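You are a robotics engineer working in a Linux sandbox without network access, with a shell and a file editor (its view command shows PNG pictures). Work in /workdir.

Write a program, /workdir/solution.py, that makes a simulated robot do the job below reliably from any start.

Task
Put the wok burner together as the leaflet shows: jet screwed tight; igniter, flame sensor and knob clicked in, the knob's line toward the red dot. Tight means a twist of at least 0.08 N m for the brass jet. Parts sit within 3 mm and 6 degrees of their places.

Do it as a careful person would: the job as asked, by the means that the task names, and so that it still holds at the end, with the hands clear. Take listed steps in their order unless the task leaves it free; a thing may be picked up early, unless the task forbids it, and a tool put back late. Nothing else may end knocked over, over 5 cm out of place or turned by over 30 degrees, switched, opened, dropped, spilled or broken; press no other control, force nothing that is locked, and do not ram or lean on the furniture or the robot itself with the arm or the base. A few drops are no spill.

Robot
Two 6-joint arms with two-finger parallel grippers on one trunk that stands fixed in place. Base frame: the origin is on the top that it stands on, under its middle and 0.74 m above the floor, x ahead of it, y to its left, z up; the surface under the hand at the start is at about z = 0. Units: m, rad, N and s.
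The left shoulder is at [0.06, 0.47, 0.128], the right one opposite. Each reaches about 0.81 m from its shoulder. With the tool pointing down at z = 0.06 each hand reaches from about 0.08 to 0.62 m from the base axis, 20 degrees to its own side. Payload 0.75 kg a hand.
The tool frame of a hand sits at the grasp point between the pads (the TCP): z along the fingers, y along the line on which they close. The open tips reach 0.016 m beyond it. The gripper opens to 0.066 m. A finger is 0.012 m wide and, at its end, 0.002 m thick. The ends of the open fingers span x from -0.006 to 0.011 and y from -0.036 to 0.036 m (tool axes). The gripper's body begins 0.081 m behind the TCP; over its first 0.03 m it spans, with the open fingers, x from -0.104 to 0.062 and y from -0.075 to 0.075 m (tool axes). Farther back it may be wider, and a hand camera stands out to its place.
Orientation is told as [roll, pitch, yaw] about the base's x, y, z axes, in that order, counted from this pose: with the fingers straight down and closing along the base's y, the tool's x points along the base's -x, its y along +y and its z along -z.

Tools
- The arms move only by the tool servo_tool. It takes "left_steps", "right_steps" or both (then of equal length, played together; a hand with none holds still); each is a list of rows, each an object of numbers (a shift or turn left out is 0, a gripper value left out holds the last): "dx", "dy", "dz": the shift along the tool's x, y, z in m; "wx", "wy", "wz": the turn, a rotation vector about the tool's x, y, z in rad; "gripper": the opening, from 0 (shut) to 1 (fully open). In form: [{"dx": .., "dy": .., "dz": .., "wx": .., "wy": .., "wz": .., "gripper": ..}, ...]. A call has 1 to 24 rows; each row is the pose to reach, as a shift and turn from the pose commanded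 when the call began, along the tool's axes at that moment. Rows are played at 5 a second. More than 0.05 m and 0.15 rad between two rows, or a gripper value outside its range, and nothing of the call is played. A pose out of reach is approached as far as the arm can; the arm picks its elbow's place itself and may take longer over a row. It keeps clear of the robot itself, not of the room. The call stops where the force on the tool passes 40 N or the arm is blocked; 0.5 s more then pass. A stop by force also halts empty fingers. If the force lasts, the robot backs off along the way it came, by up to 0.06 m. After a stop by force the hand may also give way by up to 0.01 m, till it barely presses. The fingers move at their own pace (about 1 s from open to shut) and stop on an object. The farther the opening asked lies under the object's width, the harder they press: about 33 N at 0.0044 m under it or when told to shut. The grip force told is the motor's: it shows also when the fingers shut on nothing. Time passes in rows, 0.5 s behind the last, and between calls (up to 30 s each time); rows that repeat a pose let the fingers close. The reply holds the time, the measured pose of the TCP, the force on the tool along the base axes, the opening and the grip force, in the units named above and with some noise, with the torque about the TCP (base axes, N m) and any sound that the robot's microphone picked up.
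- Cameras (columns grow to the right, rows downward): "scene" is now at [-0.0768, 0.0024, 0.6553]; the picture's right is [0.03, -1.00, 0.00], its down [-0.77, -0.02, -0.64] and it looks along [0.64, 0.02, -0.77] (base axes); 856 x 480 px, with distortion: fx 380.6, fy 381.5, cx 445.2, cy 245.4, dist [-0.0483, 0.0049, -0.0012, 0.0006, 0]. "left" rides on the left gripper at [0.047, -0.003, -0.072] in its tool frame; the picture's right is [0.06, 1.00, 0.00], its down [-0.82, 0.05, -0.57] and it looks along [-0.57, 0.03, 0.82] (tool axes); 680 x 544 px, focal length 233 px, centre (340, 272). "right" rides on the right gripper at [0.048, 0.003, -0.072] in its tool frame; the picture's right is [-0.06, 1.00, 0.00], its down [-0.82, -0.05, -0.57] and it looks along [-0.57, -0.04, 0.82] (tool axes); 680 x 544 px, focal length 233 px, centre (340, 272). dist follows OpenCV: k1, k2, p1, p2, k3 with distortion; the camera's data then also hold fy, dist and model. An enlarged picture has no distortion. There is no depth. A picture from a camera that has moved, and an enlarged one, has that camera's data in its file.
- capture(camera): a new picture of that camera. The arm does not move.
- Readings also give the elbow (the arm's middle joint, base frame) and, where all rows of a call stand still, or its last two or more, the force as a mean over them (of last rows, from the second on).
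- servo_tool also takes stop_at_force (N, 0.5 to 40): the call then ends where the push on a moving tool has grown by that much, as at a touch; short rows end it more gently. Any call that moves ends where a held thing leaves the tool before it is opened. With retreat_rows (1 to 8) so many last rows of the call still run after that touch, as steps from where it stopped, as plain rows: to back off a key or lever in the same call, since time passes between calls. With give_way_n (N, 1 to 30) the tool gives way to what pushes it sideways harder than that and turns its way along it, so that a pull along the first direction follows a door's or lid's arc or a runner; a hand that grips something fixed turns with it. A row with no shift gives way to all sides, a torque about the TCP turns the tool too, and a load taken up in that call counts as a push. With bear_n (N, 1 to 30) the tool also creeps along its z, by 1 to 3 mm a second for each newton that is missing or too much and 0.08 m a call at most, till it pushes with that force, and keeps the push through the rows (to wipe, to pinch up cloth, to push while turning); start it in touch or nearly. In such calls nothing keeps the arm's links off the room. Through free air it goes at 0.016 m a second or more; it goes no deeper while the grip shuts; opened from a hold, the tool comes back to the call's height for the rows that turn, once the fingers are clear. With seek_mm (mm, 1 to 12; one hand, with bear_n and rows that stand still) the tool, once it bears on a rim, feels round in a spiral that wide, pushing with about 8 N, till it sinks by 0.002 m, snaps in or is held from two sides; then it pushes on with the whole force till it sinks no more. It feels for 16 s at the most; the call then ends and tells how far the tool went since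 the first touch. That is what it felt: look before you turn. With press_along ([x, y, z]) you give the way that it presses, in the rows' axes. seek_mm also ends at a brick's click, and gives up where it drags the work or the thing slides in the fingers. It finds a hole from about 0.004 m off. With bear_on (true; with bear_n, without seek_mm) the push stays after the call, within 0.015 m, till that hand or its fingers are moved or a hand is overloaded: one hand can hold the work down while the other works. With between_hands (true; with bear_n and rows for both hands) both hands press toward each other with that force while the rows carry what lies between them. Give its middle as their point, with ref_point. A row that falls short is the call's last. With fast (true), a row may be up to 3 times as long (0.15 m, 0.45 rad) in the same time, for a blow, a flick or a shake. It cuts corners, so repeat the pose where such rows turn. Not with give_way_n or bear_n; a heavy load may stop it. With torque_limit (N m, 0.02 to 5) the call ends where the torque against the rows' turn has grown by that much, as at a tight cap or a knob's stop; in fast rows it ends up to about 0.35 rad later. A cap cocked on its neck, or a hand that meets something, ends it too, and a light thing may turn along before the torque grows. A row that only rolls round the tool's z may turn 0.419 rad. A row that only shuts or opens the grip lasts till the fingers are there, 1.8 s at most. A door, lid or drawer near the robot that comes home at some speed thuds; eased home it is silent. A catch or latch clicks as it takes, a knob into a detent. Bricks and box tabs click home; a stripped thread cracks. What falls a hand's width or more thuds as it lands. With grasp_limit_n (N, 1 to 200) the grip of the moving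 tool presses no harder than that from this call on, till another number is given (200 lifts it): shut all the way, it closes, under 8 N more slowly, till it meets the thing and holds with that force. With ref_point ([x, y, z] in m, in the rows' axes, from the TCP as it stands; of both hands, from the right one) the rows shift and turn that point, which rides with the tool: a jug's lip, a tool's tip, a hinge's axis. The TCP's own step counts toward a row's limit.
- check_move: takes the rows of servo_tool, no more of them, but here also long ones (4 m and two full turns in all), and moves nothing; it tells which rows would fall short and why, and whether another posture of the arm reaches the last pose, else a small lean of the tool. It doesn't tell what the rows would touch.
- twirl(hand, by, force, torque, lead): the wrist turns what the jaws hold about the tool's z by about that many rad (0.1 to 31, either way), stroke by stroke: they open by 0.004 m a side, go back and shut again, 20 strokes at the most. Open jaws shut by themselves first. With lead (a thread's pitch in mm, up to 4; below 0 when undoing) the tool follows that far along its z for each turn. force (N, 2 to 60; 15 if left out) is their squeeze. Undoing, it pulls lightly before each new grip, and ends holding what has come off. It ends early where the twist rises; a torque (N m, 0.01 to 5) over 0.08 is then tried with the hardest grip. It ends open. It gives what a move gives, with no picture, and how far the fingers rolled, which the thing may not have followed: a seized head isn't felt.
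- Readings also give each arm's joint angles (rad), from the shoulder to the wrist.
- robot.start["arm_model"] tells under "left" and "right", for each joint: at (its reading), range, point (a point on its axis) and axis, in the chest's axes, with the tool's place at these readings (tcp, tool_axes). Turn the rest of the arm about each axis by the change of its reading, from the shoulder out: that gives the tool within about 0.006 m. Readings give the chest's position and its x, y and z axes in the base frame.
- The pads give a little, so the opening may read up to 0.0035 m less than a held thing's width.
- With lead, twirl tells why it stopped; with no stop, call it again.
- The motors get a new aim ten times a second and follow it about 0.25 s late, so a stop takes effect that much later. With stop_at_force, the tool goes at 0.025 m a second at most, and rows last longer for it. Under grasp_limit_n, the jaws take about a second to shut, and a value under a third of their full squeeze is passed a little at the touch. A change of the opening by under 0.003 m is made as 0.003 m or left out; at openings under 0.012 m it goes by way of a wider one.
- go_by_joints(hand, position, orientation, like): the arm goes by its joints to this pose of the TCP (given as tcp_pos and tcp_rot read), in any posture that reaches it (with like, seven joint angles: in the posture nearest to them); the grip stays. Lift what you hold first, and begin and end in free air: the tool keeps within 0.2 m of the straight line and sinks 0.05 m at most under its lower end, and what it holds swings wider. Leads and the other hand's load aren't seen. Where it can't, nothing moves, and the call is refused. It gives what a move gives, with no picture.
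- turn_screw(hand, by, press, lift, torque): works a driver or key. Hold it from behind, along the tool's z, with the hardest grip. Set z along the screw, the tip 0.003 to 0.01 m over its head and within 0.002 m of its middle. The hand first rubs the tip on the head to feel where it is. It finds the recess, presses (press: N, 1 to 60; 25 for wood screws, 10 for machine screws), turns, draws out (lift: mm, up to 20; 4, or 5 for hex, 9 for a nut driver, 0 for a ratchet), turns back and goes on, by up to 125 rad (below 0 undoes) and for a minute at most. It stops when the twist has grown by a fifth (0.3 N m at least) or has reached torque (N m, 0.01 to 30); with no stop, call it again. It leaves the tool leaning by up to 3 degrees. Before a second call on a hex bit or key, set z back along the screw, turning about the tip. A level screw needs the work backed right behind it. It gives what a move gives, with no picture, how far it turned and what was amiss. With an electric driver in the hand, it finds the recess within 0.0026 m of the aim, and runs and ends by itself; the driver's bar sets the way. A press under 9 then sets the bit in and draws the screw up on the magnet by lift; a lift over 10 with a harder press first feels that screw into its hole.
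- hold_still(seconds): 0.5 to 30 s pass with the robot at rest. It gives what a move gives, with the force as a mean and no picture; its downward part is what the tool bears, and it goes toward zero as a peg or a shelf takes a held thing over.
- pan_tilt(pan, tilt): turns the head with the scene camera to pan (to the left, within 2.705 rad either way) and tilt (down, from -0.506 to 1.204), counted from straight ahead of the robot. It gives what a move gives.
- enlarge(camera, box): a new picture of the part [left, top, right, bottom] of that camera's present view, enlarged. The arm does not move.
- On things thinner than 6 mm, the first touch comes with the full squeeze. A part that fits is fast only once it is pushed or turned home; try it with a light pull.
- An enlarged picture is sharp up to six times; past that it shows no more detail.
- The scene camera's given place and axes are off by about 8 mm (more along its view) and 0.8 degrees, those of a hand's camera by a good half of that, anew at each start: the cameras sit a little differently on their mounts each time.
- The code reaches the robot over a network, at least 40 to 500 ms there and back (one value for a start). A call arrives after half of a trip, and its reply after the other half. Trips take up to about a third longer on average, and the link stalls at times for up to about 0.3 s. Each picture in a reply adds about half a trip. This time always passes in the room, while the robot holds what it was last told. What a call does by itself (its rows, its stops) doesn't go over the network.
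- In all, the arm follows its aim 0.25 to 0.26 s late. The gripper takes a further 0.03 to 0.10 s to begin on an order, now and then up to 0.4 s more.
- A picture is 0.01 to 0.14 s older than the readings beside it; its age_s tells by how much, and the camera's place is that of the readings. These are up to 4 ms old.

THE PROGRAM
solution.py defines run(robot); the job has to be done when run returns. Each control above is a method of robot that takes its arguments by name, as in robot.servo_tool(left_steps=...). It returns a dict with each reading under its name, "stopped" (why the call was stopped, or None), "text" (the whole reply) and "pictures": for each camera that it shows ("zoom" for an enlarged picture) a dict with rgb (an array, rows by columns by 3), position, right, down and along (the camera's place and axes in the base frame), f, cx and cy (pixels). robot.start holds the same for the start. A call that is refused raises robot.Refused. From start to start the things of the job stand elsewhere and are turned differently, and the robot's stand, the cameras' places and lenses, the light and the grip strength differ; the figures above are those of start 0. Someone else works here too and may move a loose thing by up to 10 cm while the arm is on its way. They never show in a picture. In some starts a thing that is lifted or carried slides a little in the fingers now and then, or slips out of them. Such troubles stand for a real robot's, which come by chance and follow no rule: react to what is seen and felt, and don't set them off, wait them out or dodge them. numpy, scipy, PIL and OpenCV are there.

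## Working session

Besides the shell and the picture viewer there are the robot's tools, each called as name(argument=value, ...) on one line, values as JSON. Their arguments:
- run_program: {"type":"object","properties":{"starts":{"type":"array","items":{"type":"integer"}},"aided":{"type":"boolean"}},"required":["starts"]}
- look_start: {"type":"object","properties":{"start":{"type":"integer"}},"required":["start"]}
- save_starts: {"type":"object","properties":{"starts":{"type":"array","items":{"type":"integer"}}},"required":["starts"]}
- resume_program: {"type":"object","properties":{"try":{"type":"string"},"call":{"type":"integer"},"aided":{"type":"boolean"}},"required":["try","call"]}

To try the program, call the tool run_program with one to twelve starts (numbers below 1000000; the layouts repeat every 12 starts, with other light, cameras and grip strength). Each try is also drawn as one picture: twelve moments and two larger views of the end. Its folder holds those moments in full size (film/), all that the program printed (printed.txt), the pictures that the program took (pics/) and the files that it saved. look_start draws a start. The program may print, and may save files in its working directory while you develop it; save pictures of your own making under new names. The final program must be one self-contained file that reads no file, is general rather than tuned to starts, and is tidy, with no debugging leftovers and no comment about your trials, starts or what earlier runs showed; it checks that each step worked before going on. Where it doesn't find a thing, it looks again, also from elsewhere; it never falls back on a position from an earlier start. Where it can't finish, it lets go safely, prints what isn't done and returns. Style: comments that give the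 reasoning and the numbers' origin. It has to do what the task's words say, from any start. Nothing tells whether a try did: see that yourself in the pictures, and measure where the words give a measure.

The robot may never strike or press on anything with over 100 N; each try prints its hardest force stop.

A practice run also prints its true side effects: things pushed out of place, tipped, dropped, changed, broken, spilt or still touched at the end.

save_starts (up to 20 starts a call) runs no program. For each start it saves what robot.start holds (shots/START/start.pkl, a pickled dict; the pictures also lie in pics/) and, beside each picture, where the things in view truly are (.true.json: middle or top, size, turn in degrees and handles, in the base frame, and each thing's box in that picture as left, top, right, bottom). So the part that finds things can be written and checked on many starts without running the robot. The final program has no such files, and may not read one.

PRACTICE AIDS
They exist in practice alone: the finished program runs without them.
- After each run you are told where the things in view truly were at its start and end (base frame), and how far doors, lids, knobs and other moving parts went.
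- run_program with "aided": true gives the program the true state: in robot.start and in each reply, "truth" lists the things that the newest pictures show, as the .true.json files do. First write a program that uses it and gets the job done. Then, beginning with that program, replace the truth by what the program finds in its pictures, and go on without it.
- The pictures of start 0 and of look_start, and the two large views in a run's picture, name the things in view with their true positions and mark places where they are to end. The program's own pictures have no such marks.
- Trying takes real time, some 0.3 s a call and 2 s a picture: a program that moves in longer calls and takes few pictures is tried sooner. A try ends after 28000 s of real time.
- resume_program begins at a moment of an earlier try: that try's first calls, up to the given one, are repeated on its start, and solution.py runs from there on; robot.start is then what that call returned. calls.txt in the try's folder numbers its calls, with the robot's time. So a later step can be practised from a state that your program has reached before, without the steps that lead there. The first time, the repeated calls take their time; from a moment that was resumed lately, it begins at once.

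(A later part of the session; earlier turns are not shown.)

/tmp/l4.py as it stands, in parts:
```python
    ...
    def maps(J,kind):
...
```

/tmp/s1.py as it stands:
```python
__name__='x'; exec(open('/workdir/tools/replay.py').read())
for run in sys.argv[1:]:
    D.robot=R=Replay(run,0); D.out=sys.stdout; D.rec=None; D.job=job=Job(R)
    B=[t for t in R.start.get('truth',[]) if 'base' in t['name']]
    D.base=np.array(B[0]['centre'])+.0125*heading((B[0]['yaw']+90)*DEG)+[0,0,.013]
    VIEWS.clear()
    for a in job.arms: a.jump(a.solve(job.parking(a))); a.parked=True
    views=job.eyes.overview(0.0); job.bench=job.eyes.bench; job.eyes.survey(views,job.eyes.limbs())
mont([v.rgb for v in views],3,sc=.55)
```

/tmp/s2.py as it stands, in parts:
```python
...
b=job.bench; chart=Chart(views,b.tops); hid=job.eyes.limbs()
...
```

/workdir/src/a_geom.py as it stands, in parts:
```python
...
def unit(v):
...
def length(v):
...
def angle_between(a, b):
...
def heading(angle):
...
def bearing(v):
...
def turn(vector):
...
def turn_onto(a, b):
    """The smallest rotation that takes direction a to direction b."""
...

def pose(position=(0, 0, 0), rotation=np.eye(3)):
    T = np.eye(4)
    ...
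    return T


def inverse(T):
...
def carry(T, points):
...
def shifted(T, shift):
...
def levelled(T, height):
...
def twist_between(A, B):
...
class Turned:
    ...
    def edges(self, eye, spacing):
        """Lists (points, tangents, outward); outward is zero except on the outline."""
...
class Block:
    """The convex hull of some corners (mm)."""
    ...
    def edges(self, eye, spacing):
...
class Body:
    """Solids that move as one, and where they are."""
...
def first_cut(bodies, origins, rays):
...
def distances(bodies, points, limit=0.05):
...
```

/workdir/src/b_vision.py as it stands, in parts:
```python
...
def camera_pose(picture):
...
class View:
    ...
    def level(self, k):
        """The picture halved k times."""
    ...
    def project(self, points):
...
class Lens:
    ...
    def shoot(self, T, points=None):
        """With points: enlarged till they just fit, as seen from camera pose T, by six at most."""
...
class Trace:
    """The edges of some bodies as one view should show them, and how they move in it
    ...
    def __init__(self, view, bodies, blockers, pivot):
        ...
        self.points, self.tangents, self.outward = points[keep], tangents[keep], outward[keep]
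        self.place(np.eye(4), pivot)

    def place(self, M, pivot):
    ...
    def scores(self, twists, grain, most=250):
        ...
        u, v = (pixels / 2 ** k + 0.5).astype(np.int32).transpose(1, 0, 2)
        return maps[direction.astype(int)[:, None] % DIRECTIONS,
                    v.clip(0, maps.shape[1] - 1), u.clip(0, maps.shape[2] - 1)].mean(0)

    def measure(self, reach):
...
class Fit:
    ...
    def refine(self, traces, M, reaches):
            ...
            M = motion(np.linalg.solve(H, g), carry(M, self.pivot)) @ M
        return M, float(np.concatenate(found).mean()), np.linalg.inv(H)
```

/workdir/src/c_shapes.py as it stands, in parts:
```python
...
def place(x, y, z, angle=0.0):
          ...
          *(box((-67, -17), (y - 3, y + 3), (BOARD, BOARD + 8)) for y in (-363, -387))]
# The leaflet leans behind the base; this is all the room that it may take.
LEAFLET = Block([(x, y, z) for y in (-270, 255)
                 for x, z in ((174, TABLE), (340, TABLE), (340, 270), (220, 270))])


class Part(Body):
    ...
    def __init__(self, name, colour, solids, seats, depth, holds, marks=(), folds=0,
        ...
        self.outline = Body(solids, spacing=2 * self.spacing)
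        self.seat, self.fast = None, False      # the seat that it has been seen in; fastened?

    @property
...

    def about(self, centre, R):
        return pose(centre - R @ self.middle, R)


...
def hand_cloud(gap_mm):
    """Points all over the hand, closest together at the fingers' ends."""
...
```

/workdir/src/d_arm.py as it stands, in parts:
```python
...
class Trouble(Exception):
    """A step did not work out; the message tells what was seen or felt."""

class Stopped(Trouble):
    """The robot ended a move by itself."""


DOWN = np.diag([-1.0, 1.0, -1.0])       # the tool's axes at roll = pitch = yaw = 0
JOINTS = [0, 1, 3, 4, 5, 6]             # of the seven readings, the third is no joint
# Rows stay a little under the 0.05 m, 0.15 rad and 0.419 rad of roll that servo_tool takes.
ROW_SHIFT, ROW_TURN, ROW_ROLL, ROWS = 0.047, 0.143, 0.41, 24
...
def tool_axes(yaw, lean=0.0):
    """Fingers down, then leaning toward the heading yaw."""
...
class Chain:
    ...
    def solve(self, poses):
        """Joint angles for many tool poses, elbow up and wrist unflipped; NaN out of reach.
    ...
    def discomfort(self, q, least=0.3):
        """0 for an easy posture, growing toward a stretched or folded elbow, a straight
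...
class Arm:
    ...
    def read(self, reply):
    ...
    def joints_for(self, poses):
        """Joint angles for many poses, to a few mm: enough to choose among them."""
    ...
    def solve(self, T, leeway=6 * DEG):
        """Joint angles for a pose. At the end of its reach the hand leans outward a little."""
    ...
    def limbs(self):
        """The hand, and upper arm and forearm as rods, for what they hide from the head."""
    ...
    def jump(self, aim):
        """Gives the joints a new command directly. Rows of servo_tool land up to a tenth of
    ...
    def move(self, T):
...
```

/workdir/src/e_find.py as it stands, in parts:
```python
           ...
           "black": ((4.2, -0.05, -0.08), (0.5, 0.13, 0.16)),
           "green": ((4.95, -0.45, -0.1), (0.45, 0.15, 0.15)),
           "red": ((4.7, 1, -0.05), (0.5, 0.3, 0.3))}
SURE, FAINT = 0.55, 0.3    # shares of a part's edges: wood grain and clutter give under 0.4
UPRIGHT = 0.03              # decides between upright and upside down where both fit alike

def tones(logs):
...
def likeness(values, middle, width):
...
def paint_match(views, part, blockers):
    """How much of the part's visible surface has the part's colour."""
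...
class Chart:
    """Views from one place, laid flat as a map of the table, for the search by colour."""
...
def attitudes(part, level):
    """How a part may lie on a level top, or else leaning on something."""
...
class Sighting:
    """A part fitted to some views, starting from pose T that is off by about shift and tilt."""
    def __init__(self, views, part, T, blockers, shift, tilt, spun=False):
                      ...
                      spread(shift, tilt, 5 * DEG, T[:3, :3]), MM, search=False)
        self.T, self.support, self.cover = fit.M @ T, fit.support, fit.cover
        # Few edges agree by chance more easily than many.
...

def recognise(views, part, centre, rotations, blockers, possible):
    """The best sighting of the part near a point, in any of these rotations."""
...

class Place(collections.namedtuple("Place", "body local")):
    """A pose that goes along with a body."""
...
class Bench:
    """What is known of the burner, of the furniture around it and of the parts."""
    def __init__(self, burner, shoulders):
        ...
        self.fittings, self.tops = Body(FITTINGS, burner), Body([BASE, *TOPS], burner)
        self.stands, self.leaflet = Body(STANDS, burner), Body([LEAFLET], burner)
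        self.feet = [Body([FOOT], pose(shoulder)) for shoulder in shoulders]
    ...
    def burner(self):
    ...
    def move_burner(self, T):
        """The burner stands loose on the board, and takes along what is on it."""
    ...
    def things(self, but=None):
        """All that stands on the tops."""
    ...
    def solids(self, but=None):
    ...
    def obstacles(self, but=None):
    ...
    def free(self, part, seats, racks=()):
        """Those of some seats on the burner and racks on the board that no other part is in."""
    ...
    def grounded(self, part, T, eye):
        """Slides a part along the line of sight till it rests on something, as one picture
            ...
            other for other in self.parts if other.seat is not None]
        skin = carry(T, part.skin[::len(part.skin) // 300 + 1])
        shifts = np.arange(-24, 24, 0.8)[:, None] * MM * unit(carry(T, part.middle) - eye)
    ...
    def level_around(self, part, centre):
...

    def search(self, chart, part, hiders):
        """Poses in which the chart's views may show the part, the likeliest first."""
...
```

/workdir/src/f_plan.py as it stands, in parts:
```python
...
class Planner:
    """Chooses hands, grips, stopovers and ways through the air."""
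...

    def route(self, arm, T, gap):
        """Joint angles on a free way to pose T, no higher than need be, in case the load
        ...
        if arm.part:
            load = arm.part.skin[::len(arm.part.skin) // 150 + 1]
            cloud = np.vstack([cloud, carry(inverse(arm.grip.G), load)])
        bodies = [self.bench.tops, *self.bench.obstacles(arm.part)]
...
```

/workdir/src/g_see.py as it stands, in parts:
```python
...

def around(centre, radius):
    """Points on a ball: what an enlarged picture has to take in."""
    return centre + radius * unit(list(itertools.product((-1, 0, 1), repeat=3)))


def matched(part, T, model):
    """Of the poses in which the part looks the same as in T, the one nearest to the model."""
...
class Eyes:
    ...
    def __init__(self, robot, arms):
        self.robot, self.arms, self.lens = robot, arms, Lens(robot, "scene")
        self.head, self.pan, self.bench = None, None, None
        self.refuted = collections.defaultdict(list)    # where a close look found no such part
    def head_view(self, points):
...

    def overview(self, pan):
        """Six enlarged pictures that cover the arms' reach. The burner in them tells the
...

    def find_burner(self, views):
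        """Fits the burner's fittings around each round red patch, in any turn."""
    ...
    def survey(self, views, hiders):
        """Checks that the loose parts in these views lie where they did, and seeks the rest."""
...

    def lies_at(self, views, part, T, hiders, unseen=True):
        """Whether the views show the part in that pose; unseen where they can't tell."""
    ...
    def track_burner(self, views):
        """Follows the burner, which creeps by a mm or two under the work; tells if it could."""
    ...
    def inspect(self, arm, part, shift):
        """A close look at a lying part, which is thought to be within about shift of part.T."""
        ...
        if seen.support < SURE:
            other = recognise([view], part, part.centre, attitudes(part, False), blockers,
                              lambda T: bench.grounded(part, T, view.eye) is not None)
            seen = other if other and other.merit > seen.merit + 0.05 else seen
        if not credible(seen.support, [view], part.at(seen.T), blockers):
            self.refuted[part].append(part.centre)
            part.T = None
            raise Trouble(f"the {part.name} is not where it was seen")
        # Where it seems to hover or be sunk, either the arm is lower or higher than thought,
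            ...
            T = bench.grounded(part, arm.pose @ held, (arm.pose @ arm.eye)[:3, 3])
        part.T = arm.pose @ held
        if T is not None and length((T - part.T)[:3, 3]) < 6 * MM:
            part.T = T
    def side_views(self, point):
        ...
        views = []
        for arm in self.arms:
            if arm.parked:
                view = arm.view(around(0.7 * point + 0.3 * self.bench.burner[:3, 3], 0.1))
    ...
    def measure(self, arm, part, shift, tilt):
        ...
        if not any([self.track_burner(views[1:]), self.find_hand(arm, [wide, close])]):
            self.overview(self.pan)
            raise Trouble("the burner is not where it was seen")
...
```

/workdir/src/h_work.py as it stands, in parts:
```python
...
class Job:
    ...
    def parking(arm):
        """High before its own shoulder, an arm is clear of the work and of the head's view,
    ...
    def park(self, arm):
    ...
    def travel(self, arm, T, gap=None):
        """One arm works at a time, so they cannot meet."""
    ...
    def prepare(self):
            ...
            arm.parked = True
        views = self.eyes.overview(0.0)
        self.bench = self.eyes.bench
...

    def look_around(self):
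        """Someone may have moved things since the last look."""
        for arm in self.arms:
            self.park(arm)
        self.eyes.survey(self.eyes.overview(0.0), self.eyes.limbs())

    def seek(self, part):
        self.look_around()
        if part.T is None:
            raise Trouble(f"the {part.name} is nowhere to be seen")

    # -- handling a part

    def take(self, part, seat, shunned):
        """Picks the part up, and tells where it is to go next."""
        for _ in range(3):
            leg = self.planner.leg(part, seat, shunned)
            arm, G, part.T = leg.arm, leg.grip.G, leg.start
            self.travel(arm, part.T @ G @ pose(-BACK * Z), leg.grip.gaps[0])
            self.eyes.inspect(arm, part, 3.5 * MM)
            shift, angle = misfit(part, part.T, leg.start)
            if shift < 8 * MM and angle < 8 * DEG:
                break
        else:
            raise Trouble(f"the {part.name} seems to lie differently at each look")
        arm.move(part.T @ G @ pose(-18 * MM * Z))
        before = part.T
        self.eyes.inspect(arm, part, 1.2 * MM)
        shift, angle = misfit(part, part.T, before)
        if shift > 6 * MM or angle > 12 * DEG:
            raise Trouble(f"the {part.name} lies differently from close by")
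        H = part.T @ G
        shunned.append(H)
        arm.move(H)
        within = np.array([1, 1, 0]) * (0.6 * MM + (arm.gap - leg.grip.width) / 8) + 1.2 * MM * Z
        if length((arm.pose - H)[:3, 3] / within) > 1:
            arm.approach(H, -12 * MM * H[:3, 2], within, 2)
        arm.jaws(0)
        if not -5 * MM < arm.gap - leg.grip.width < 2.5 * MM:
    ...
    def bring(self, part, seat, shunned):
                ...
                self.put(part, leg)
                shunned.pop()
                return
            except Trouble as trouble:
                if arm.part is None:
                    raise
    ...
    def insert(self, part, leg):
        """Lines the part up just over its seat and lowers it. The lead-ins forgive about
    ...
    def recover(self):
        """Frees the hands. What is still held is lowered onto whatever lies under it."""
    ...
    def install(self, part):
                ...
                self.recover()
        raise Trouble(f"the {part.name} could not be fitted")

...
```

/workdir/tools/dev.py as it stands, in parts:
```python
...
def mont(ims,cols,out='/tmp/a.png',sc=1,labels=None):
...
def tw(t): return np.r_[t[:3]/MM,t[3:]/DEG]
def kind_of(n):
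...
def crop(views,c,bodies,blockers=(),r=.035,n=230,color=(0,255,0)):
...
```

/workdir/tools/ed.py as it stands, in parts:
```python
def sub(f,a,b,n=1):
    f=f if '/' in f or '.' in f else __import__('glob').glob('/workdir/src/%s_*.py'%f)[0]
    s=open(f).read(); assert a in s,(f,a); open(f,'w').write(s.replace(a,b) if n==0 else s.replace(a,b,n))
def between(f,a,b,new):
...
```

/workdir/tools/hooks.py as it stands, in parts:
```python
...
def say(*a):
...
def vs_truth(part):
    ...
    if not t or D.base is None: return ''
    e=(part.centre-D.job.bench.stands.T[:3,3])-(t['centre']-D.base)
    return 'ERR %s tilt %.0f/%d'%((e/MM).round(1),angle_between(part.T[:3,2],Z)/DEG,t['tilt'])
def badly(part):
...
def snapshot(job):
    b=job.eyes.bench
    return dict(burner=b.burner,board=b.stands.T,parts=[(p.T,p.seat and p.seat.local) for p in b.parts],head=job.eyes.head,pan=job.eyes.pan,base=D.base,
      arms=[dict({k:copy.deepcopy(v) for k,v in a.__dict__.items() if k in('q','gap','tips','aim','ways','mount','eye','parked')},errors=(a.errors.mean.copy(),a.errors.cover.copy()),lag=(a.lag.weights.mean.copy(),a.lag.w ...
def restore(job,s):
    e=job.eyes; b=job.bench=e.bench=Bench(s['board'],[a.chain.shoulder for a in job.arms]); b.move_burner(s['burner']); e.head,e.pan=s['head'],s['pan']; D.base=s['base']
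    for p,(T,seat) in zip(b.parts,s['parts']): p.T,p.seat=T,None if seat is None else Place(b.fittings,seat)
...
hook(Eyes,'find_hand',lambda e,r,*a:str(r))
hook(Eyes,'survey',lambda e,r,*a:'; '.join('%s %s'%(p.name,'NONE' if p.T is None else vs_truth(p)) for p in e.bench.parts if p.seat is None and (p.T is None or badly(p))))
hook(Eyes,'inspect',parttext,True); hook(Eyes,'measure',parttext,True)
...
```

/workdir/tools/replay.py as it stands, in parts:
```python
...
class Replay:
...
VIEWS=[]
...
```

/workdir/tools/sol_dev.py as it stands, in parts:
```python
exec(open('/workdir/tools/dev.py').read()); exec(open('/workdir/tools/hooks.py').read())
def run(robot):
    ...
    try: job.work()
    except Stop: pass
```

```bash
cd /workdir && cat >> /tmp/s2.py <<'E'
ims=[]
for p in b.parts:
    if p.T is None:
        t=[t for t in R.start['truth'] if kind_of(t['name'])==kind_of(p.name)][0]
        c=np.array(t['centre'])-D.base+b.burner[:3,3]
        ims.append(crop(views,c,[],n=300))
        v=min(views,key=lambda v:abs(v.project(c)[0]/v.size-.5).max()); u,w=v.project(c)[0].astype(int); print(p.name,tones(v.level(0)[w,u]),v.rgb[w,u])
mont(ims,4,'/tmp/c_%s.png'%run[-3:])
E
python3 /tmp/s2.py 023_start135 | grep -v "survey\|find_b" & python3 /tmp/s2.py 023_start137 | grep -v "survey\|find_b"; wait;  python3 /tmp/s2.py 023_start142 | grep -v "survey\|find_b" & python3 /tmp/s2.py 023_start143 | tail -4; wait; python3 - <<'E'
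from PIL import Image
ims=[Image.open('/tmp/c_%d.png'%k) for k in (135,137,142,143)]
W=Image.new('RGB',(1200,600)); W.paste(ims[0],(0,0)); W.paste(ims[1],(300,0)); W.paste(ims[2],(900,0)); W.paste(ims[3],(0,300)); W.save('/tmp/a.png')
E
```

```text
jet true [0.188, -0.072, 0.0] 0
   0.43 [ 0.19 -0.09 -0.  ] (np.float64(0.72), 0.52, True, 1)
   0.11 [ 0.18 -0.4  -0.  ] (np.float64(0.38), 0.09, True, 65)
   0.03 [ 0.47 -0.14  0.01] (np.float64(0.46), 0.07, True, 79)
   0.02 [ 0.2  -0.25  0.01] (np.float64(0.41), 0.04, True, 68)
flame sensor true [0.184, -0.387, -0.002] 90
   0.44 [ 0.18 -0.4  -0.  ] (np.float64(0.35), 0.19, False, 124)
   0.37 [ 0.19 -0.09 -0.  ] (np.float64(0.3), 0.32, True, 65)
   0.18 [ 0.47 -0.14  0.01] (np.float64(0.49), 0.06, False, 49)
   0.14 [ 0.46 -0.2   0.01] (np.float64(0.27), 0.24, False, 118)
jet [5.04 0.2  0.4 ] [191 154  99]
flame sensor [4.76 0.46 0.38] [149  82  46]
igniter true [0.2, -0.22, 0.018] 90
   0.33 [ 0.19 -0.22  0.02] (np.float64(0.46), 0.4, True, 84)
   0.24 [ 0.15 -0.39  0.01] (np.float64(0.24), 0.06, True, 89)
   0.15 [ 0.27 -0.42  0.02] (np.float64(0.31), 0.02, True, 78)
   0.1 [ 0.4  -0.08  0.07] (np.float64(0.29), 0.05, True, 53)
flame sensor true [0.304, -0.418, 0.019] 82
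   0.43 [ 0.29 -0.42  0.02] (np.float64(0.3), 0.07, False, 53)
   0.21 [ 0.44 -0.19  0.02] (np.float64(0.32), 0.26, False, 59)
   0.16 [ 0.44 -0.25  0.02] (np.float64(0.41), 0.21, False, 116)
   0.13 [ 0.45 -0.31  0.02] (np.float64(0.39), 0.21, False, 38)
igniter [ 5.58  0.01 -0.1 ] [235 231 255]
flame sensor [5.01 0.38 0.35] [183 111  67]
flame sensor true [0.209, -0.363, 0.0] 90
   0.37 [ 0.2  -0.36  0.01] (np.float64(0.47), 0.49, False, 128)
   0.28 [ 0.45 -0.09  0.02] (np.float64(0.45), 0.18, True, 52)
   0.21 [ 0.45 -0.16  0.02] (np.float64(0.34), 0.28, True, 58)
   0.19 [ 0.44 -0.22  0.02] (np.float64(0.35), 0.25, True, 62)
flame sensor [5.22 0.28 0.14] [206 149 127]
flame sensor [4.48 0.46 0.44] [107  56  24]
centre disc [4.17 0.1  0.12] [31 25 17]
bezel [4.06 0.26 0.1 ] [43 25 21]
knob [ 4.91 -0.01 -0.17] [ 97  98 122]
```

View /tmp/a.png

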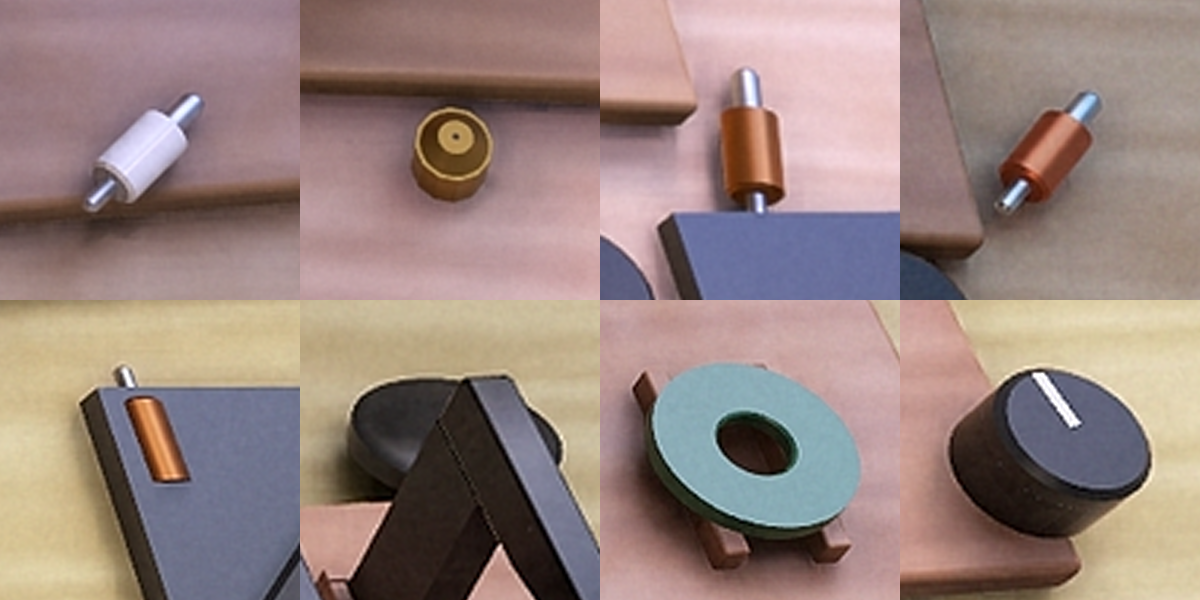

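```bash
cd /workdir && cat > /tmp/s3.py <<'E'
exec(open('/tmp/s1.py').read())
b=job.bench; hid=job.eyes.limbs(); p=b.parts[2]; p.T=None; bl=b.solids(p)+hid
t=[t for t in R.start['truth'] if kind_of(t['name'])==kind_of(p.name)][0]
c=np.array(t['centre'])-D.base+b.burner[:3,3]
ims=[]; res=[]
for Rm in attitudes(p,True):
    s=Sighting(views,p,p.about(c,Rm),bl,3*MM,8*DEG); res.append(s)
res.sort(key=lambda s:-s.merit)
for s in res[:8]:
    print(round(s.merit,2),round(s.support,2),round(angle_between(s.T[:3,2],Z)/DEG),round(bearing(s.T[:3,2])/DEG),b.grounded(p,s.T,views[0].eye) is not None); ims.append(crop(views,c,[p.at(s.T)],bl,n=330,r=.03))
mont(ims,4)
print(views[0].f)
E
python3 /tmp/s3.py 023_start142 | grep -v "survey\|find_b"
```

```text
0.47 0.49 89 134 True
0.47 0.49 89 134 True
0.47 0.49 89 134 True
0.44 0.45 85 -43 True
0.44 0.45 85 -43 True
0.43 0.45 85 -43 True
0.31 0.32 87 122 True
0.31 0.31 87 124 True
983.6
```

View /tmp/a.png

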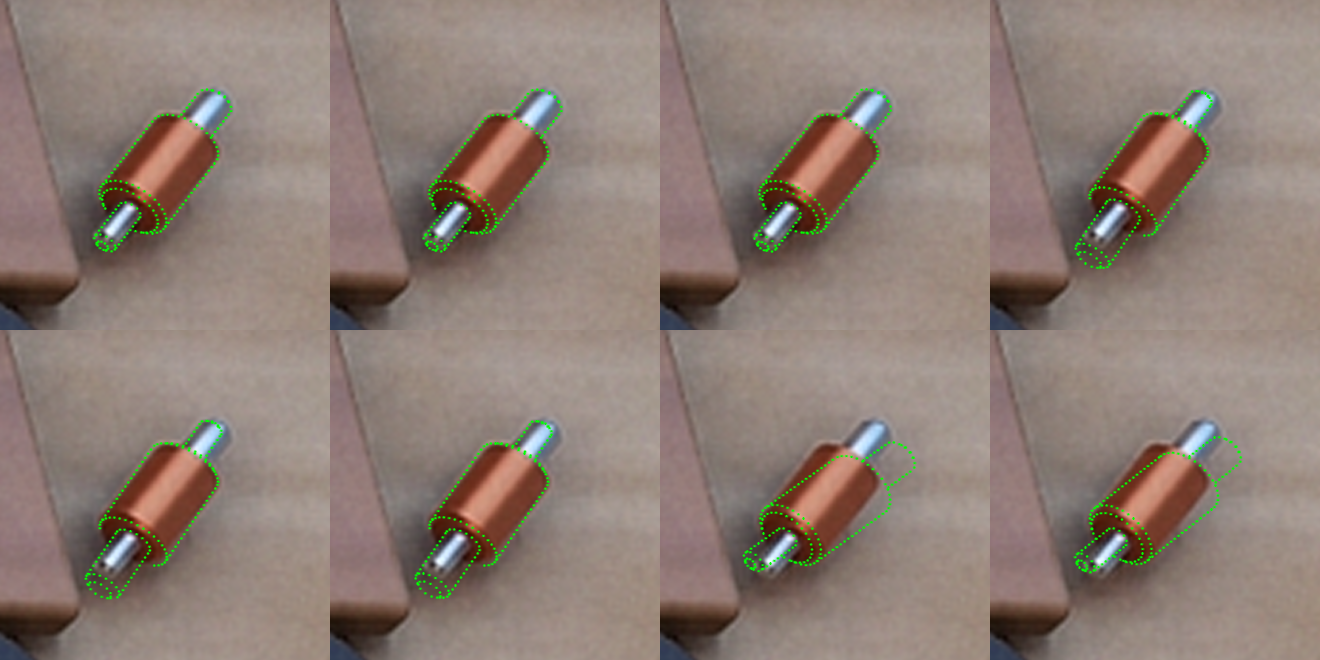

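```bash
cd /workdir && cat > /tmp/s4.py <<'E'
__name__='x'; exec(open('/workdir/tools/replay.py').read())
ims=[]
for run in ('023_start143','023_start137','023_start132'):
    D.robot=R=Replay(run,0); D.out=open('/dev/null','w'); D.rec=None; D.job=job=Job(R)
    B=[t for t in R.start.get('truth',[]) if 'base' in t['name']]
    D.base=np.array(B[0]['centre'])+.0125*heading((B[0]['yaw']+90)*DEG)+[0,0,.013]
    for a in job.arms: a.jump(a.solve(job.parking(a))); a.parked=True
    views=job.eyes.overview(0.0); b=job.eyes.bench
    M=pose(D.base,turn((B[0]['yaw']+90)*DEG*Z))@inverse(b.burner); print(tw(twist_between(b.burner,M@b.burner)),D.base, B[0]['yaw'],job.arms[1].chain.shoulder)
    for v in views: v.T=M@v.T
    zt=D.base[2]/MM-57
    pl=Body([box((-40,160),(-570,-370),(-20,0))],pose())
    for c in ([.16,-.37,0],):
        ims.append(crop(views,np.array(c),[pl],[Body([box((-600,900),(-900,900),(-100,zt))],pose())],n=450,r=.06))
mont(ims,3)
E
python3 /tmp/s4.py
```

```text
[ 0.81  4.59  2.29  0.    0.   -0.05] [ 0.36 -0.03  0.05] -86.0 [ 0.06 -0.47  0.13]
[-3.71 13.93  1.11  0.    0.    0.3 ] [0.39 0.05 0.05] -92.0 [ 0.06 -0.47  0.13]
[ -1.17 -13.06  19.34   0.     0.    -0.87] [0.36 0.04 0.05] -93.0 [ 0.06 -0.47  0.13]
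```

View /tmp/a.png

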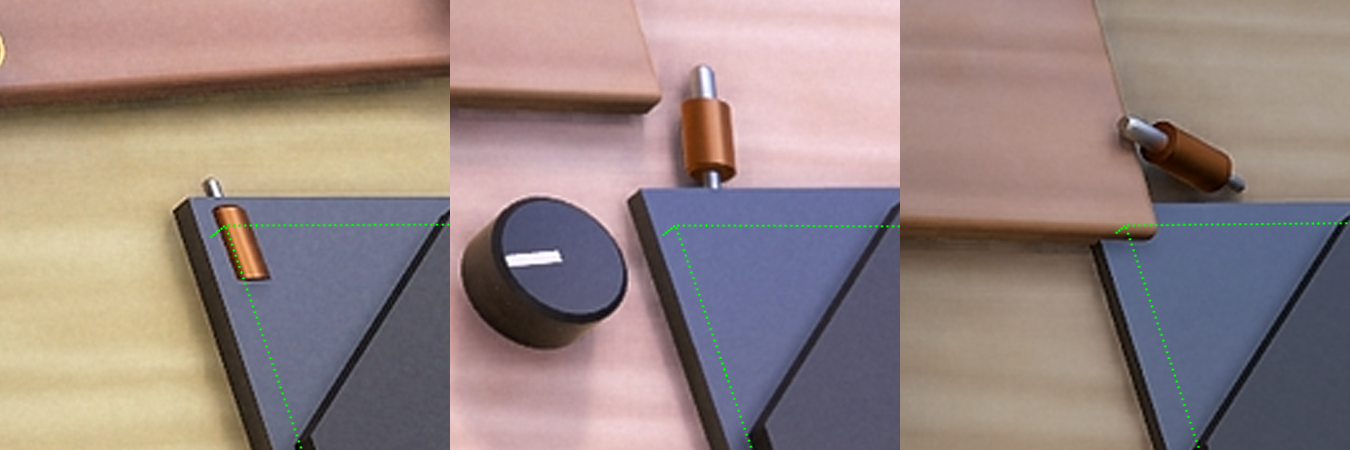

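```bash
cd /workdir && cp -r src bak/src_023 && python3 - <<'E'
import sys; sys.path.insert(0,'/workdir/tools')
from ed import *
sub('b',"""        self.place(np.eye(4), pivot)
""","""        # An outline nearly always shows; whether a crease does is up to the light.
        self.weights = np.where(self.outward.any(1), 1, 0.35)
        self.place(np.eye(4), pivot)
""")
sub('b',"""        return maps[direction.astype(int)[:, None] % DIRECTIONS,
                    v.clip(0, maps.shape[1] - 1), u.clip(0, maps.shape[2] - 1)].mean(0)
""","""        found = maps[direction.astype(int)[:, None] % DIRECTIONS,
                     v.clip(0, maps.shape[1] - 1), u.clip(0, maps.shape[2] - 1)]
        return self.weights[some] @ found / self.weights[some].sum()
""")
sub('b',"""        return M, float(np.concatenate(found).mean()), np.linalg.inv(H)
""","""        weights = np.concatenate([trace.weights for trace in traces])
        return M, float(np.average(np.concatenate(found), weights=weights)), np.linalg.inv(H)
""")
sub('e','"green": ((4.95, -0.45, -0.1), (0.45, 0.15, 0.15))','"green": ((4.95, -0.37, -0.05), (0.45, 0.2, 0.17))')
between('e','    def search(self, chart','','''    def search(self, chart, part, hiders, closer):
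        """Sightings of the part at the chart's patches of its colour, the likeliest first.
        closer gives an enlarged view of some points."""
        blockers, found = self.solids(part) + hiders, []
        radii = np.linalg.norm(part.skin[:, :2] - part.middle[:2], axis=1)
        spots = chart.spots(part.colour, radii.min() - 4 * MM, max(radii.max(), 8 * MM),
                            [*self.things(part), self.leaflet, *self.feet, *hiders], 6)
        for patch, ray in spots:
            ground = self.tops.cut(chart.eye, ray[None])[0]
            if np.isinf(ground) or (found and patch < 0.6 * spots[0][0]):
                continue
            centre = chart.eye + ray * (ground + 9 * MM / ray[2])
            view = closer(around(centre, part.radius + 25 * MM))
            rotations = attitudes(part, self.level_around(part, centre))
            seen = recognise(view, part, centre, rotations, blockers,
                             lambda T: self.grounded(part, T, chart.eye))
            if seen and seen.merit > FAINT and distances(
                    self.things(part), carry(seen.T, part.skin), MM).min() > -3 * MM:
                paint = paint_match([view], part.at(seen.T), blockers)
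                if paint > 0.1:
                    found.append((seen.merit + 0.4 * patch + 0.2 * paint, seen))
        return [seen for _, seen in sorted(found, key=lambda entry: -entry[0])]
''')
between('e','def recognise(','class Place','''def recognise(view, part, centre, rotations, blockers, grounded):
    """The best sighting of the part near a point, in any of these rotations. grounded
    sets a pose down on what bears it, and gives None where nothing does."""
    reach = np.clip(part.radius, 15 * MM, 22 * MM)     # a half hidden patch lies off the middle
    steps = np.arange(-reach, reach, 1.4 * MM)
    across = turn_onto(Z, unit(centre - view.eye))[:, :2]
    shifts = np.array(list(itertools.product(steps, steps))) @ across.T
    near = centre + (part.skin - part.middle) * 1.2
    hiding = [body for body in blockers if isinstance(body, Part)
              and np.isfinite(body.cut(near, unit(view.eye - near))).any()]
    tried = []
    for R in rotations:
        T = part.about(centre, R)
        trace = Trace(view, [part.outline.at(T)], hiding, centre)
        if len(trace.points):
            scores = trace.scores(np.c_[shifts, 0 * shifts], 1.5 * MM, 80)
            tried.append((scores.max() + UPRIGHT * R[2, 2], shifted(T, shifts[scores.argmax()])))
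    sightings, axes = [], []
    for _, T in sorted(tried, key=lambda entry: -entry[0])[:40]:
        fresh = all(angle_between(T[:3, 2], axis) > 2 * MM / part.radius for axis in axes)
        if len(sightings) < 4 and fresh and grounded(T) is not None:
            seen = Sighting([view], part, T, blockers, 2 * MM, 3 * MM / part.radius, bool(part.marks))
            axes.append(seen.T[:3, 2])
            seen.T = grounded(seen.T)
            sightings += [seen] * (seen.T is not None)
    return max(sightings, key=lambda sighting: sighting.merit, default=None)


''')
between('g','def around(','def matched','')
sub('a','def pose(position','''def around(centre, radius):
    """Points on a ball: what an enlarged picture has to take in."""
    return centre + radius * unit(list(itertools.product((-1, 0, 1), repeat=3)))


def pose(position''')
sub('g',"""recognise([view], part, part.centre, attitudes(part, False), blockers,
                              lambda T: bench.grounded(part, T, view.eye) is not None)""","""recognise(view, part, part.centre, attitudes(part, False), blockers,
                              lambda T: bench.grounded(part, T, view.eye))""")
E
cat > /tmp/s1.py <<'E'
__name__='x'; exec(open('/workdir/tools/replay.py').read())
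for run in sys.argv[1:]:
    D.robot=R=Replay(run,0); D.out=sys.stdout; D.rec=None; D.job=job=Job(R)
    B=[t for t in R.start.get('truth',[]) if 'base' in t['name']]
    D.base=np.array(B[0]['centre'])+.0125*heading((B[0]['yaw']+90)*DEG)+[0,0,.013]
    VIEWS.clear()
    for a in job.arms: a.jump(a.solve(job.parking(a))); a.parked=True
    views=job.eyes.overview(0.0); job.bench=job.eyes.bench
    job.eyes.head_view=lambda pts:min(views,key=lambda v:abs(v.project(pts.mean(0))[0]/v.size-.5).max())
    job.eyes.survey(views,job.eyes.limbs(),job.eyes.head_view)
E
grep -n "survey" src/*.py
```

```text
src/g_see.py:77:    def survey(self, views, hiders):
src/h_work.py:43:        self.eyes.survey(views, self.eyes.limbs())
src/h_work.py:71:        self.eyes.survey(self.eyes.overview(0.0), self.eyes.limbs())
```

```bash
cd /workdir && python3 - <<'E'
import sys; sys.path.insert(0,'/workdir/tools')
from ed import *
between('g','    def survey(self','    def lies_at','''    def survey(self, parts, views, closer):
        """Checks that these parts lie where they did, and seeks those that don't. Clear
        sightings are settled first, big parts before small ones, so that a faint one cannot
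        take another part's place. Without a clear one, the last known place is the best guess."""
        bench, hiders = self.bench, self.limbs()
        before = {part: part.T for part in sorted(parts, key=lambda part: -part.radius)
                  if part.T is None or not self.lies_at(views, part, part.T, hiders)}
        for part in before:
            part.T = None
        for part in before:
            if part.name == "pan support":
                part.T = next((place.T for place in bench.free(part, SLOTS, RACKS[::-1])
                               if self.lies_at(views, part, place.T, hiders, unseen=False)), None)
            part.sure = part.T is not None
        chart = Chart(views, bench.tops) if before else None
        for least in (CLEAR, FAINT):
            for part in before:
                if part.T is None:
                    seen = next((seen for seen in bench.search(chart, part, hiders, closer)
                                 if seen.merit > CLEAR or not self.is_refuted(part, seen.T)), None)
                    if seen and seen.merit > least:
                        part.T, part.sure = seen.T, seen.merit > CLEAR
            for part, T in before.items():
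                part.T = T if part.T is None else part.T

    def is_refuted(self, part, T):
        return any(length(carry(T, part.middle) - spot) < 15 * MM for spot in self.refuted[part])

''')
sub('e',"SURE, FAINT = 0.55, 0.3    # shares of a part's edges: wood grain and clutter give under 0.4",
"""# Shares of a part's edges that show: wood grain and clutter give under 0.4, the wrong part
# up to 0.6.
CLEAR, SURE, FAINT = 0.62, 0.55, 0.3""")
sub('c',"""        self.seat, self.fast = None, False      # the seat that it has been seen in; fastened?
""","""        self.sure = False       # whether T was seen clearly, or is a guess
        self.seat, self.fast = None, False      # the seat that it has been seen in; fastened?
""")
sub('c',"""# The leaflet leans behind the base; this is all the room that it may take.
LEAFLET = Block([(x, y, z) for y in (-270, 255)
                 for x, z in ((174, TABLE), (340, TABLE), (340, 270), (220, 270))])
""","""# Out of bounds: the room of the leaflet behind the base, and all beyond the table's edges.
BOUNDS = [Block([(x, y, z) for y in (-270, 255)
                 for x, z in ((174, TABLE), (340, TABLE), (340, 270), (220, 270))]),
          box((400, 500), (-660, 660), (TABLE, 270)),
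          *(box((-200, 500), (side * 660, side * 760), (TABLE, 270)) for side in (1, -1))]
""")
sub('e',"self.leaflet","self.bounds",0); sub('e',"Body([LEAFLET], burner)","Body(BOUNDS, burner)")
sub('g',"""        part.T = arm.pose @ held
""","""        part.T, part.sure = arm.pose @ held, True
""")
sub('f',"""    def route(self""",'''    def lookout(self, points, part):
        """An arm and a pose of its hand from which its camera sees most of these points,
        with a wide berth to all that is known."""
        best, middle = (np.inf, None, None), points.mean(0)
        bodies, cloud = [self.bench.tops, *self.bench.obstacles()], hand_cloud(round(OPEN / MM))[::3]
        for arm, yaw, lean, back in itertools.product(
                self.arms, range(-135, 180, 45), (0, 20, 40), (0.07, 0.1, 0.14)):
            H = pose(middle, tool_axes(yaw * DEG, lean * DEG)) @ pose(-back * Z)
            cost = arm.chain.discomfort(arm.joints_for([H]))[0] + 10 * back
            if cost < best[0] and distances(bodies, carry(H, cloud)).min() > 20 * MM:
                rays = unit((H @ arm.eye)[:3, 3] - points)
                cost += 8 * np.isfinite(first_cut(self.bench.solids(part), points + MM * Z, rays)).mean()
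                best = (cost, arm, H) if cost < best[0] else best
        if best[1] is None:
            raise Trouble(f"no hand can look at {middle.round(3)}")
        return best[1:]

    def route(self''')
between('h','        views = self.eyes.overview(0.0)','        for arm in self.arms:\n            self.calibrate','''        self.look_around()
        self.planner = Planner(self.bench, self.arms, self.eyes.head[:3, 3])
''')
between('h','    def look_around','    # -- handling a part','''    def look_around(self):
        """Someone may have moved things since the last look."""
        for arm in self.arms:
            self.park(arm)
        views = self.eyes.overview()
        self.bench = self.eyes.bench
        self.eyes.survey([part for part in self.bench.parts if part.seat is None], views,
                         self.eyes.head_view)

    def peer_at(self, points, part):
        arm, H = self.planner.lookout(points, part)
        self.travel(arm, H, OPEN)
        return arm

    def seek(self, part):
        """Looks with the head, then with the hands behind what hides things from it. A guess
        gets a close look from a safe height before a hand goes near it."""
        table = [(x, side * y, BOARD) for x, y in ((150, 330), (0, 60), (-170, 250), (0, 480))
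                 for side in (-1, 1)]
        for spot in [None] * 3 + table + [None] * 2:
            try:
                if spot is None:
                    self.look_around()
                else:
                    middle = carry(self.bench.burner, np.array(spot) * MM + 0.08 * Z)
                    arm = self.peer_at(around(middle, MM), part)
                    self.eyes.survey([part], [arm.view()], arm.view)
                if part.T is not None and not part.sure:
                    self.eyes.inspect(self.peer_at(carry(part.T, part.skin[::9]), part), part, 4 * MM)
                if part.T is not None:
                    return
            except Trouble as trouble:
                print(f"{trouble}; looking on")
                self.eyes.refute(part)
                self.recover()
        raise Lost(f"the {part.name} is nowhere to be seen")

''')
sub('d','''class Stopped(Trouble):
    """The robot ended a move by itself."""
''','''class Stopped(Trouble):
    """The robot ended a move by itself."""


class Lost(Exception):
    """The job cannot be finished."""
''')
sub('g',"""            self.refuted[part].append(part.centre)
            part.T = None
""","""            self.refute(part)
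""")
sub('g',"""    def is_refuted""","""    def refute(self, part):
        if part.T is not None:
            self.refuted[part].append(part.centre)
        part.T = None

    def is_refuted""")
between('g','    def overview(self','    def find_burner','''    def overview(self):
        """Six enlarged pictures that cover the arms' reach. The burner as first seen in them,
        set level, defines the frame, and so tells the head's pose in it."""
        if self.bench is None:
            self.robot.pan_tilt(pan=0.0, tilt=0.95)
            self.head = camera_pose(self.lens.shoot(None))
        views = [self.head_view(list(itertools.product(xs, ys, (0, 0.04))))
                 for xs in ((0.08, 0.34), (0.3, 0.68))
                 for ys in ((-0.6, -0.16), (-0.2, 0.24), (0.2, 0.64))]
        if self.bench is None:
            seen = self.find_burner(views)
            self.bench = Bench(levelled(seen, seen[2, 3]), [arm.chain.shoulder for arm in self.arms])
            self.head = self.bench.burner @ inverse(seen) @ self.head
            for view in views:
                view.T = self.head
        elif not self.track_burner(views):
            self.bench.move_burner(self.find_burner(views))
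            self.track_burner(views)
        return views

''')
sub('g',"self.head, self.pan, self.bench = None, None, None","self.head, self.bench = None, None")
sub('g',"self.overview(self.pan)","self.overview()")
sub('h',"""        raise Trouble(f"the {part.name} could not be fitted")""","""        raise Lost(f"the {part.name} could not be fitted")""")
sub('h',"""            self.travel(arm, part.T @ G @ pose(-BACK * Z), leg.grip.gaps[0])
""","""            shunned.append(part.T @ G)
            self.travel(arm, part.T @ G @ pose(-BACK * Z), leg.grip.gaps[0])
""")
sub('h',"""                break
        else:
            raise Trouble(f"the {part.name} seems""","""                break
            shunned.pop()
        else:
            raise Trouble(f"the {part.name} seems""")
sub('h',"""        shunned.append(H)
        arm.move(H)""","""        arm.move(H)""")
sub('tools/hooks.py',",pan=job.eyes.pan",""); sub('tools/hooks.py',"e.head,e.pan=s['head'],s['pan']","e.head=s['head']")
sub('tools/hooks.py',"'%s %s'%(p.name,'NONE' if p.T is None else vs_truth(p)) for p in e.bench.parts if p.seat is None and (p.T is None or badly(p))","'%s%s %s'%(p.name,'' if p.sure else '?','NONE' if p.T is None else vs_truth(p)) for p in e.bench.parts if p.seat is None and (p.T is None or badly(p) or not p.sure)")
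sub('tools/hooks.py',">4*MM",">7*MM or t and abs(angle_between(part.T[:3,2],Z)/DEG-t['tilt'])>12 and not part.reversible")
sub('tools/hooks.py',"D.job.bench.stands","D.job.eyes.bench.stands",0)
sub('tools/sol_dev.py',"except Stop: pass","except (Stop,Lost) as e: say('END',e)")
E
sed -i 's/job.eyes.overview(0.0)/job.eyes.overview()/; s/survey(views,job.eyes.limbs(),/survey(job.bench.parts,views,/' /tmp/s1.py
(python3 /tmp/s1.py 023_start13{2,3,4,5,6,7} > /tmp/o1 & python3 /tmp/s1.py 023_start1{38,39,40,41,42,43} > /tmp/o2; wait; cat /tmp/o1 /tmp/o2 | grep survey | sed 's/ [01]\.[0-9]*\/[0-9]*//g')
```

```text
  10     0 survey igniter? ERR [ 2.1 -1.2 -0.1] tilt 91/90; flame sensor? ERR [ 4.1 -2.3 -0. ] tilt 115/114 (14.6s) 
  10     0 survey jet? ERR [-0.1 -1.4 -0.4] tilt 180/180; igniter? ERR [ 2.  -0.1 -0.3] tilt 89/90; flame sensor? ERR [-25.4 558.3   4.8] tilt 117/90 (20.1s) 
  10     0 survey igniter? ERR [-2.3  2.2  0.7] tilt 94/90; flame sensor? ERR [-4.6  2.8  0.2] tilt 90/90 (7.3s) 
  10     0 survey igniter? ERR [-2.4  3.8  0.8] tilt 84/90; flame sensor? ERR [-7.7  3.8  0.1] tilt 97/82 (10.1s) 
  10     0 survey igniter? ERR [-1.6  1.7  0.2] tilt 91/90; flame sensor? ERR [-3.7  2.5  0.3] tilt 87/90 (16.5s) 
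  10     0 survey igniter? ERR [-0.3  0.3  0.7] tilt 93/90; flame sensor? ERR [ 4.1 27.7 12.3] tilt 96/90 (9.1s) 
  10     0 survey igniter? ERR [-4.3  1.2  0.4] tilt 89/90; flame sensor? ERR [-4.2  2.6  0.8] tilt 93/90 (8.8s) 
  10     0 survey igniter? ERR [-2.4  0.4 -0.3] tilt 89/90; flame sensor? ERR [-0.5 -0.2 -0.4] tilt 89/90 (11.0s) 
  10     0 survey igniter? ERR [-1.9  1.6  1.2] tilt 88/90; flame sensor? ERR [-2.6  1.8 -0.1] tilt 91/90 (8.0s) 
  10     0 survey jet? ERR [-1.3  0.6  0.6] tilt 1/0; igniter? ERR [-1.6  0.5  0.3] tilt 89/90; flame sensor? ERR [-3.5  2.2  0.5] tilt 94/90 (9.7s) 
  10     0 survey igniter? ERR [-1.   1.4  0.7] tilt 89/90; flame sensor? ERR [-1.5  1.7  0.6] tilt 87/90 (11.0s) 
  10     0 survey igniter? ERR [-0.7  0.3 -0.1] tilt 89/90; flame sensor? ERR [-15.   14.7   0.6] tilt 86/90; centre disc? ERR [1.2 8.6 3.7] tilt 160/11 (12.4s) 
```

```bash
cd /workdir && python3 - <<'E'
import sys; sys.path.insert(0,'/workdir/tools')
from ed import *
sub('e',"""    tried = []
    for R in rotations:""","""    paint, tried = likeness(tones(view.level(1)), *COLOURS[part.colour]).astype(np.float32), []
    moves = view.project(centre + shifts)[0] - view.project(centre)[0]
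    for R in rotations:""")
sub('e',"""            scores = trace.scores(np.c_[shifts, 0 * shifts], 1.5 * MM, 80)
""","""            pixels = view.project(carry(T, part.sample(20)))[0][:, None] + moves
            scores = trace.scores(np.c_[shifts, 0 * shifts], 1.5 * MM, 80) + PAINT * cv2.remap(
                paint, np.float32(pixels / 2), None, cv2.INTER_NEAREST).mean(0)
""")
sub('e',"""            sightings += [seen] * (seen.T is not None)
    return max(sightings, key=lambda sighting: sighting.merit, default=None)""","""            if seen.T is not None:
                seen.paint = paint_match([view], part.at(seen.T), blockers)
                sightings.append(seen)
    return max(sightings, key=lambda seen: seen.merit + PAINT * seen.paint, default=None)""")
sub('e',"""            if seen and seen.merit > FAINT and distances(
                    self.things(part), carry(seen.T, part.skin), MM).min() > -3 * MM:
                paint = paint_match([view], part.at(seen.T), blockers)
                if paint > 0.1:
                    found.append((seen.merit + 0.4 * patch + 0.2 * paint, seen))
""","""            if seen and seen.merit > FAINT and seen.paint > 0.1 and distances(
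                    self.things(part), carry(seen.T, part.skin), MM).min() > -3 * MM:
                found.append((seen.merit + PAINT * (2 * patch + seen.paint), seen))
""")
sub('e',"UPRIGHT = 0.03 ","PAINT = 0.3                 # what the right colour counts beside them\nUPRIGHT = 0.03 ")
sub('e',"self.T, self.support, self.cover = fit.M @ T, fit.support, fit.cover","self.T, self.support, self.paint = fit.M @ T, fit.support, None")
sub('c',"""    def about(self""","""    def sample(self, count):
        return self.skin[np.linspace(0, len(self.skin) - 1, count).astype(int)]

    def about(self""")
sub('e',"part.skin[::len(part.skin) // 300 + 1]","part.sample(300)")
sub('f',"""            load = arm.part.skin[::len(arm.part.skin) // 150 + 1]
            cloud = np.vstack([cloud, carry(inverse(arm.grip.G), load)])""","""            cloud = np.vstack([cloud, carry(inverse(arm.grip.G), arm.part.sample(150))])""")
sub('h',"part.skin[::9]","part.sample(30)")
E
grep -n "\.cover" src/[efgh]*.py
(python3 /tmp/s1.py 023_start13{2,3,4,5,6,7} > /tmp/o1 & python3 /tmp/s1.py 023_start1{38,39,40,41,42,43} > /tmp/o2; wait; cat /tmp/o1 /tmp/o2 | grep survey | sed 's/ [01]\.[0-9]*\/[0-9]*//g')
```

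```text
src/g_see.py:155:        arm.seen_at(inverse(fit.M) @ here, fit.cover)
  10     0 survey igniter? ERR [ 2.1 -1.2 -0.1] tilt 91/90; flame sensor? ERR [ 4.2 -2.4 -0.1] tilt 114/114 (17.8s) 
  10     0 survey jet? ERR [-0.1 -1.4 -0.4] tilt 180/180; igniter? ERR [1.6 0.4 0.4] tilt 88/90; flame sensor? ERR [-25.4 558.3   4.8] tilt 117/90 (22.0s) 
  10     0 survey igniter? ERR [-2.3  2.2  0.7] tilt 94/90; flame sensor? ERR [-4.6  2.8  0.2] tilt 90/90 (7.3s) 
  10     0 survey igniter? ERR [-1.3  2.5  0.3] tilt 88/90; flame sensor? ERR [-7.7  3.8  0.1] tilt 97/82 (10.5s) 
  10     0 survey igniter? ERR [-1.6  1.7  0.2] tilt 91/90; flame sensor? ERR [-3.7  2.5  0.3] tilt 87/90 (20.0s) 
  10     0 survey igniter? ERR [-0.3  0.3  0.7] tilt 93/90; flame sensor? ERR [ 4.1 27.7 12.3] tilt 96/90 (11.3s) 
  10     0 survey igniter? ERR [-4.3  1.2  0.4] tilt 89/90; flame sensor? ERR [-4.2  2.6  0.8] tilt 93/90 (10.4s) 
  10     0 survey igniter? ERR [-2.4  0.4 -0.3] tilt 89/90; flame sensor? ERR [-0.5 -0.2 -0.4] tilt 89/90 (13.4s) 
  10     0 survey igniter? ERR [-2.1  2.3  2.5] tilt 98/90; flame sensor? ERR [-2.6  1.8 -0.1] tilt 91/90 (8.3s) 
  10     0 survey jet? ERR [-1.6  1.   1.1] tilt 2/0; igniter? ERR [-1.6  0.5  0.3] tilt 88/90; flame sensor? ERR [-4.3  2.9  1. ] tilt 98/90 (9.6s) 
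  10     0 survey igniter? ERR [-1.   1.4  0.7] tilt 89/90; flame sensor? ERR [-1.5  1.7  0.6] tilt 87/90 (11.5s) 
  10     0 survey igniter? ERR [-0.7  0.3 -0.1] tilt 89/90; flame sensor? ERR [-15.   14.7   0.6] tilt 86/90; centre disc? ERR [-218.2  404.    66. ] tilt 20/11 (16.3s) 
```

```bash
cd /workdir && cat > /tmp/s2.py <<'E'
import sys
jobs=[a.split(':') for a in sys.argv[1:]]; ims=[]; sys.argv=sys.argv[:1]
exec(open('/tmp/s1.py').read()); src=open('/tmp/s1.py').read().split('\n',1)[1]
for run,k in jobs:
    sys.argv=['',run]; exec(src)
    b=job.bench; chart=Chart(views,b.tops); hid=job.eyes.limbs(); p=b.parts[int(k)]; p.T=None
    radii = np.linalg.norm(p.skin[:, :2] - p.middle[:2], axis=1); bl=b.solids(p)+hid
    for patch,ray in chart.spots(p.colour, radii.min() - 4 * MM, max(radii.max(), 8 * MM),[*b.things(p), b.bounds, *b.feet, *hid],4):
        ground=b.tops.cut(chart.eye,ray[None])[0]
        if np.isinf(ground): continue
        c=chart.eye+ray*(ground+9*MM/ray[2]); v=job.eyes.head_view(around(c,.01)); seen=recognise(v,p,c,attitudes(p,b.level_around(p,c)),bl,lambda T:b.grounded(p,T,chart.eye))
        print('  ',round(float(patch),2),c,b.level_around(p,c),seen and (round(float(seen.merit),2),round(seen.paint,2),round(angle_between(seen.T[:3,2],Z)/DEG)))
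        ims.append(crop([v],c,seen and [p.at(seen.T)],bl,n=260))
mont(ims,4)
E
python3 /tmp/s2.py 023_start133:2 023_start137:2 023_start143:8 | grep -v "survey\|find_b"
```

```text
   0.29 [ 0.46 -0.18  0.01] False (0.38, 0.35, 60)
   0.29 [ 0.19 -0.32 -0.  ] False (0.25, 0.44, 108)
   0.27 [ 0.46 -0.24  0.01] False None
   0.25 [ 0.46 -0.3   0.01] False (0.44, 0.27, 111)
   0.44 [ 0.18 -0.4  -0.  ] False (0.53, 0.2, 96)
   0.18 [ 0.47 -0.14  0.01] False (0.34, 0.25, 50)
   0.14 [ 0.46 -0.2   0.01] False (0.36, 0.24, 69)
   0.14 [ 0.46 -0.27  0.01] False (0.34, 0.23, 71)
   0.14 [ 0.57 -0.43 -0.  ] True None
   0.05 [ 0.27 -0.11  0.05] False None
   0.04 [ 0.15 -0.39 -0.  ] False (0.27, 0.21, 12)
   0.04 [ 0.42 -0.1   0.05] False None
```

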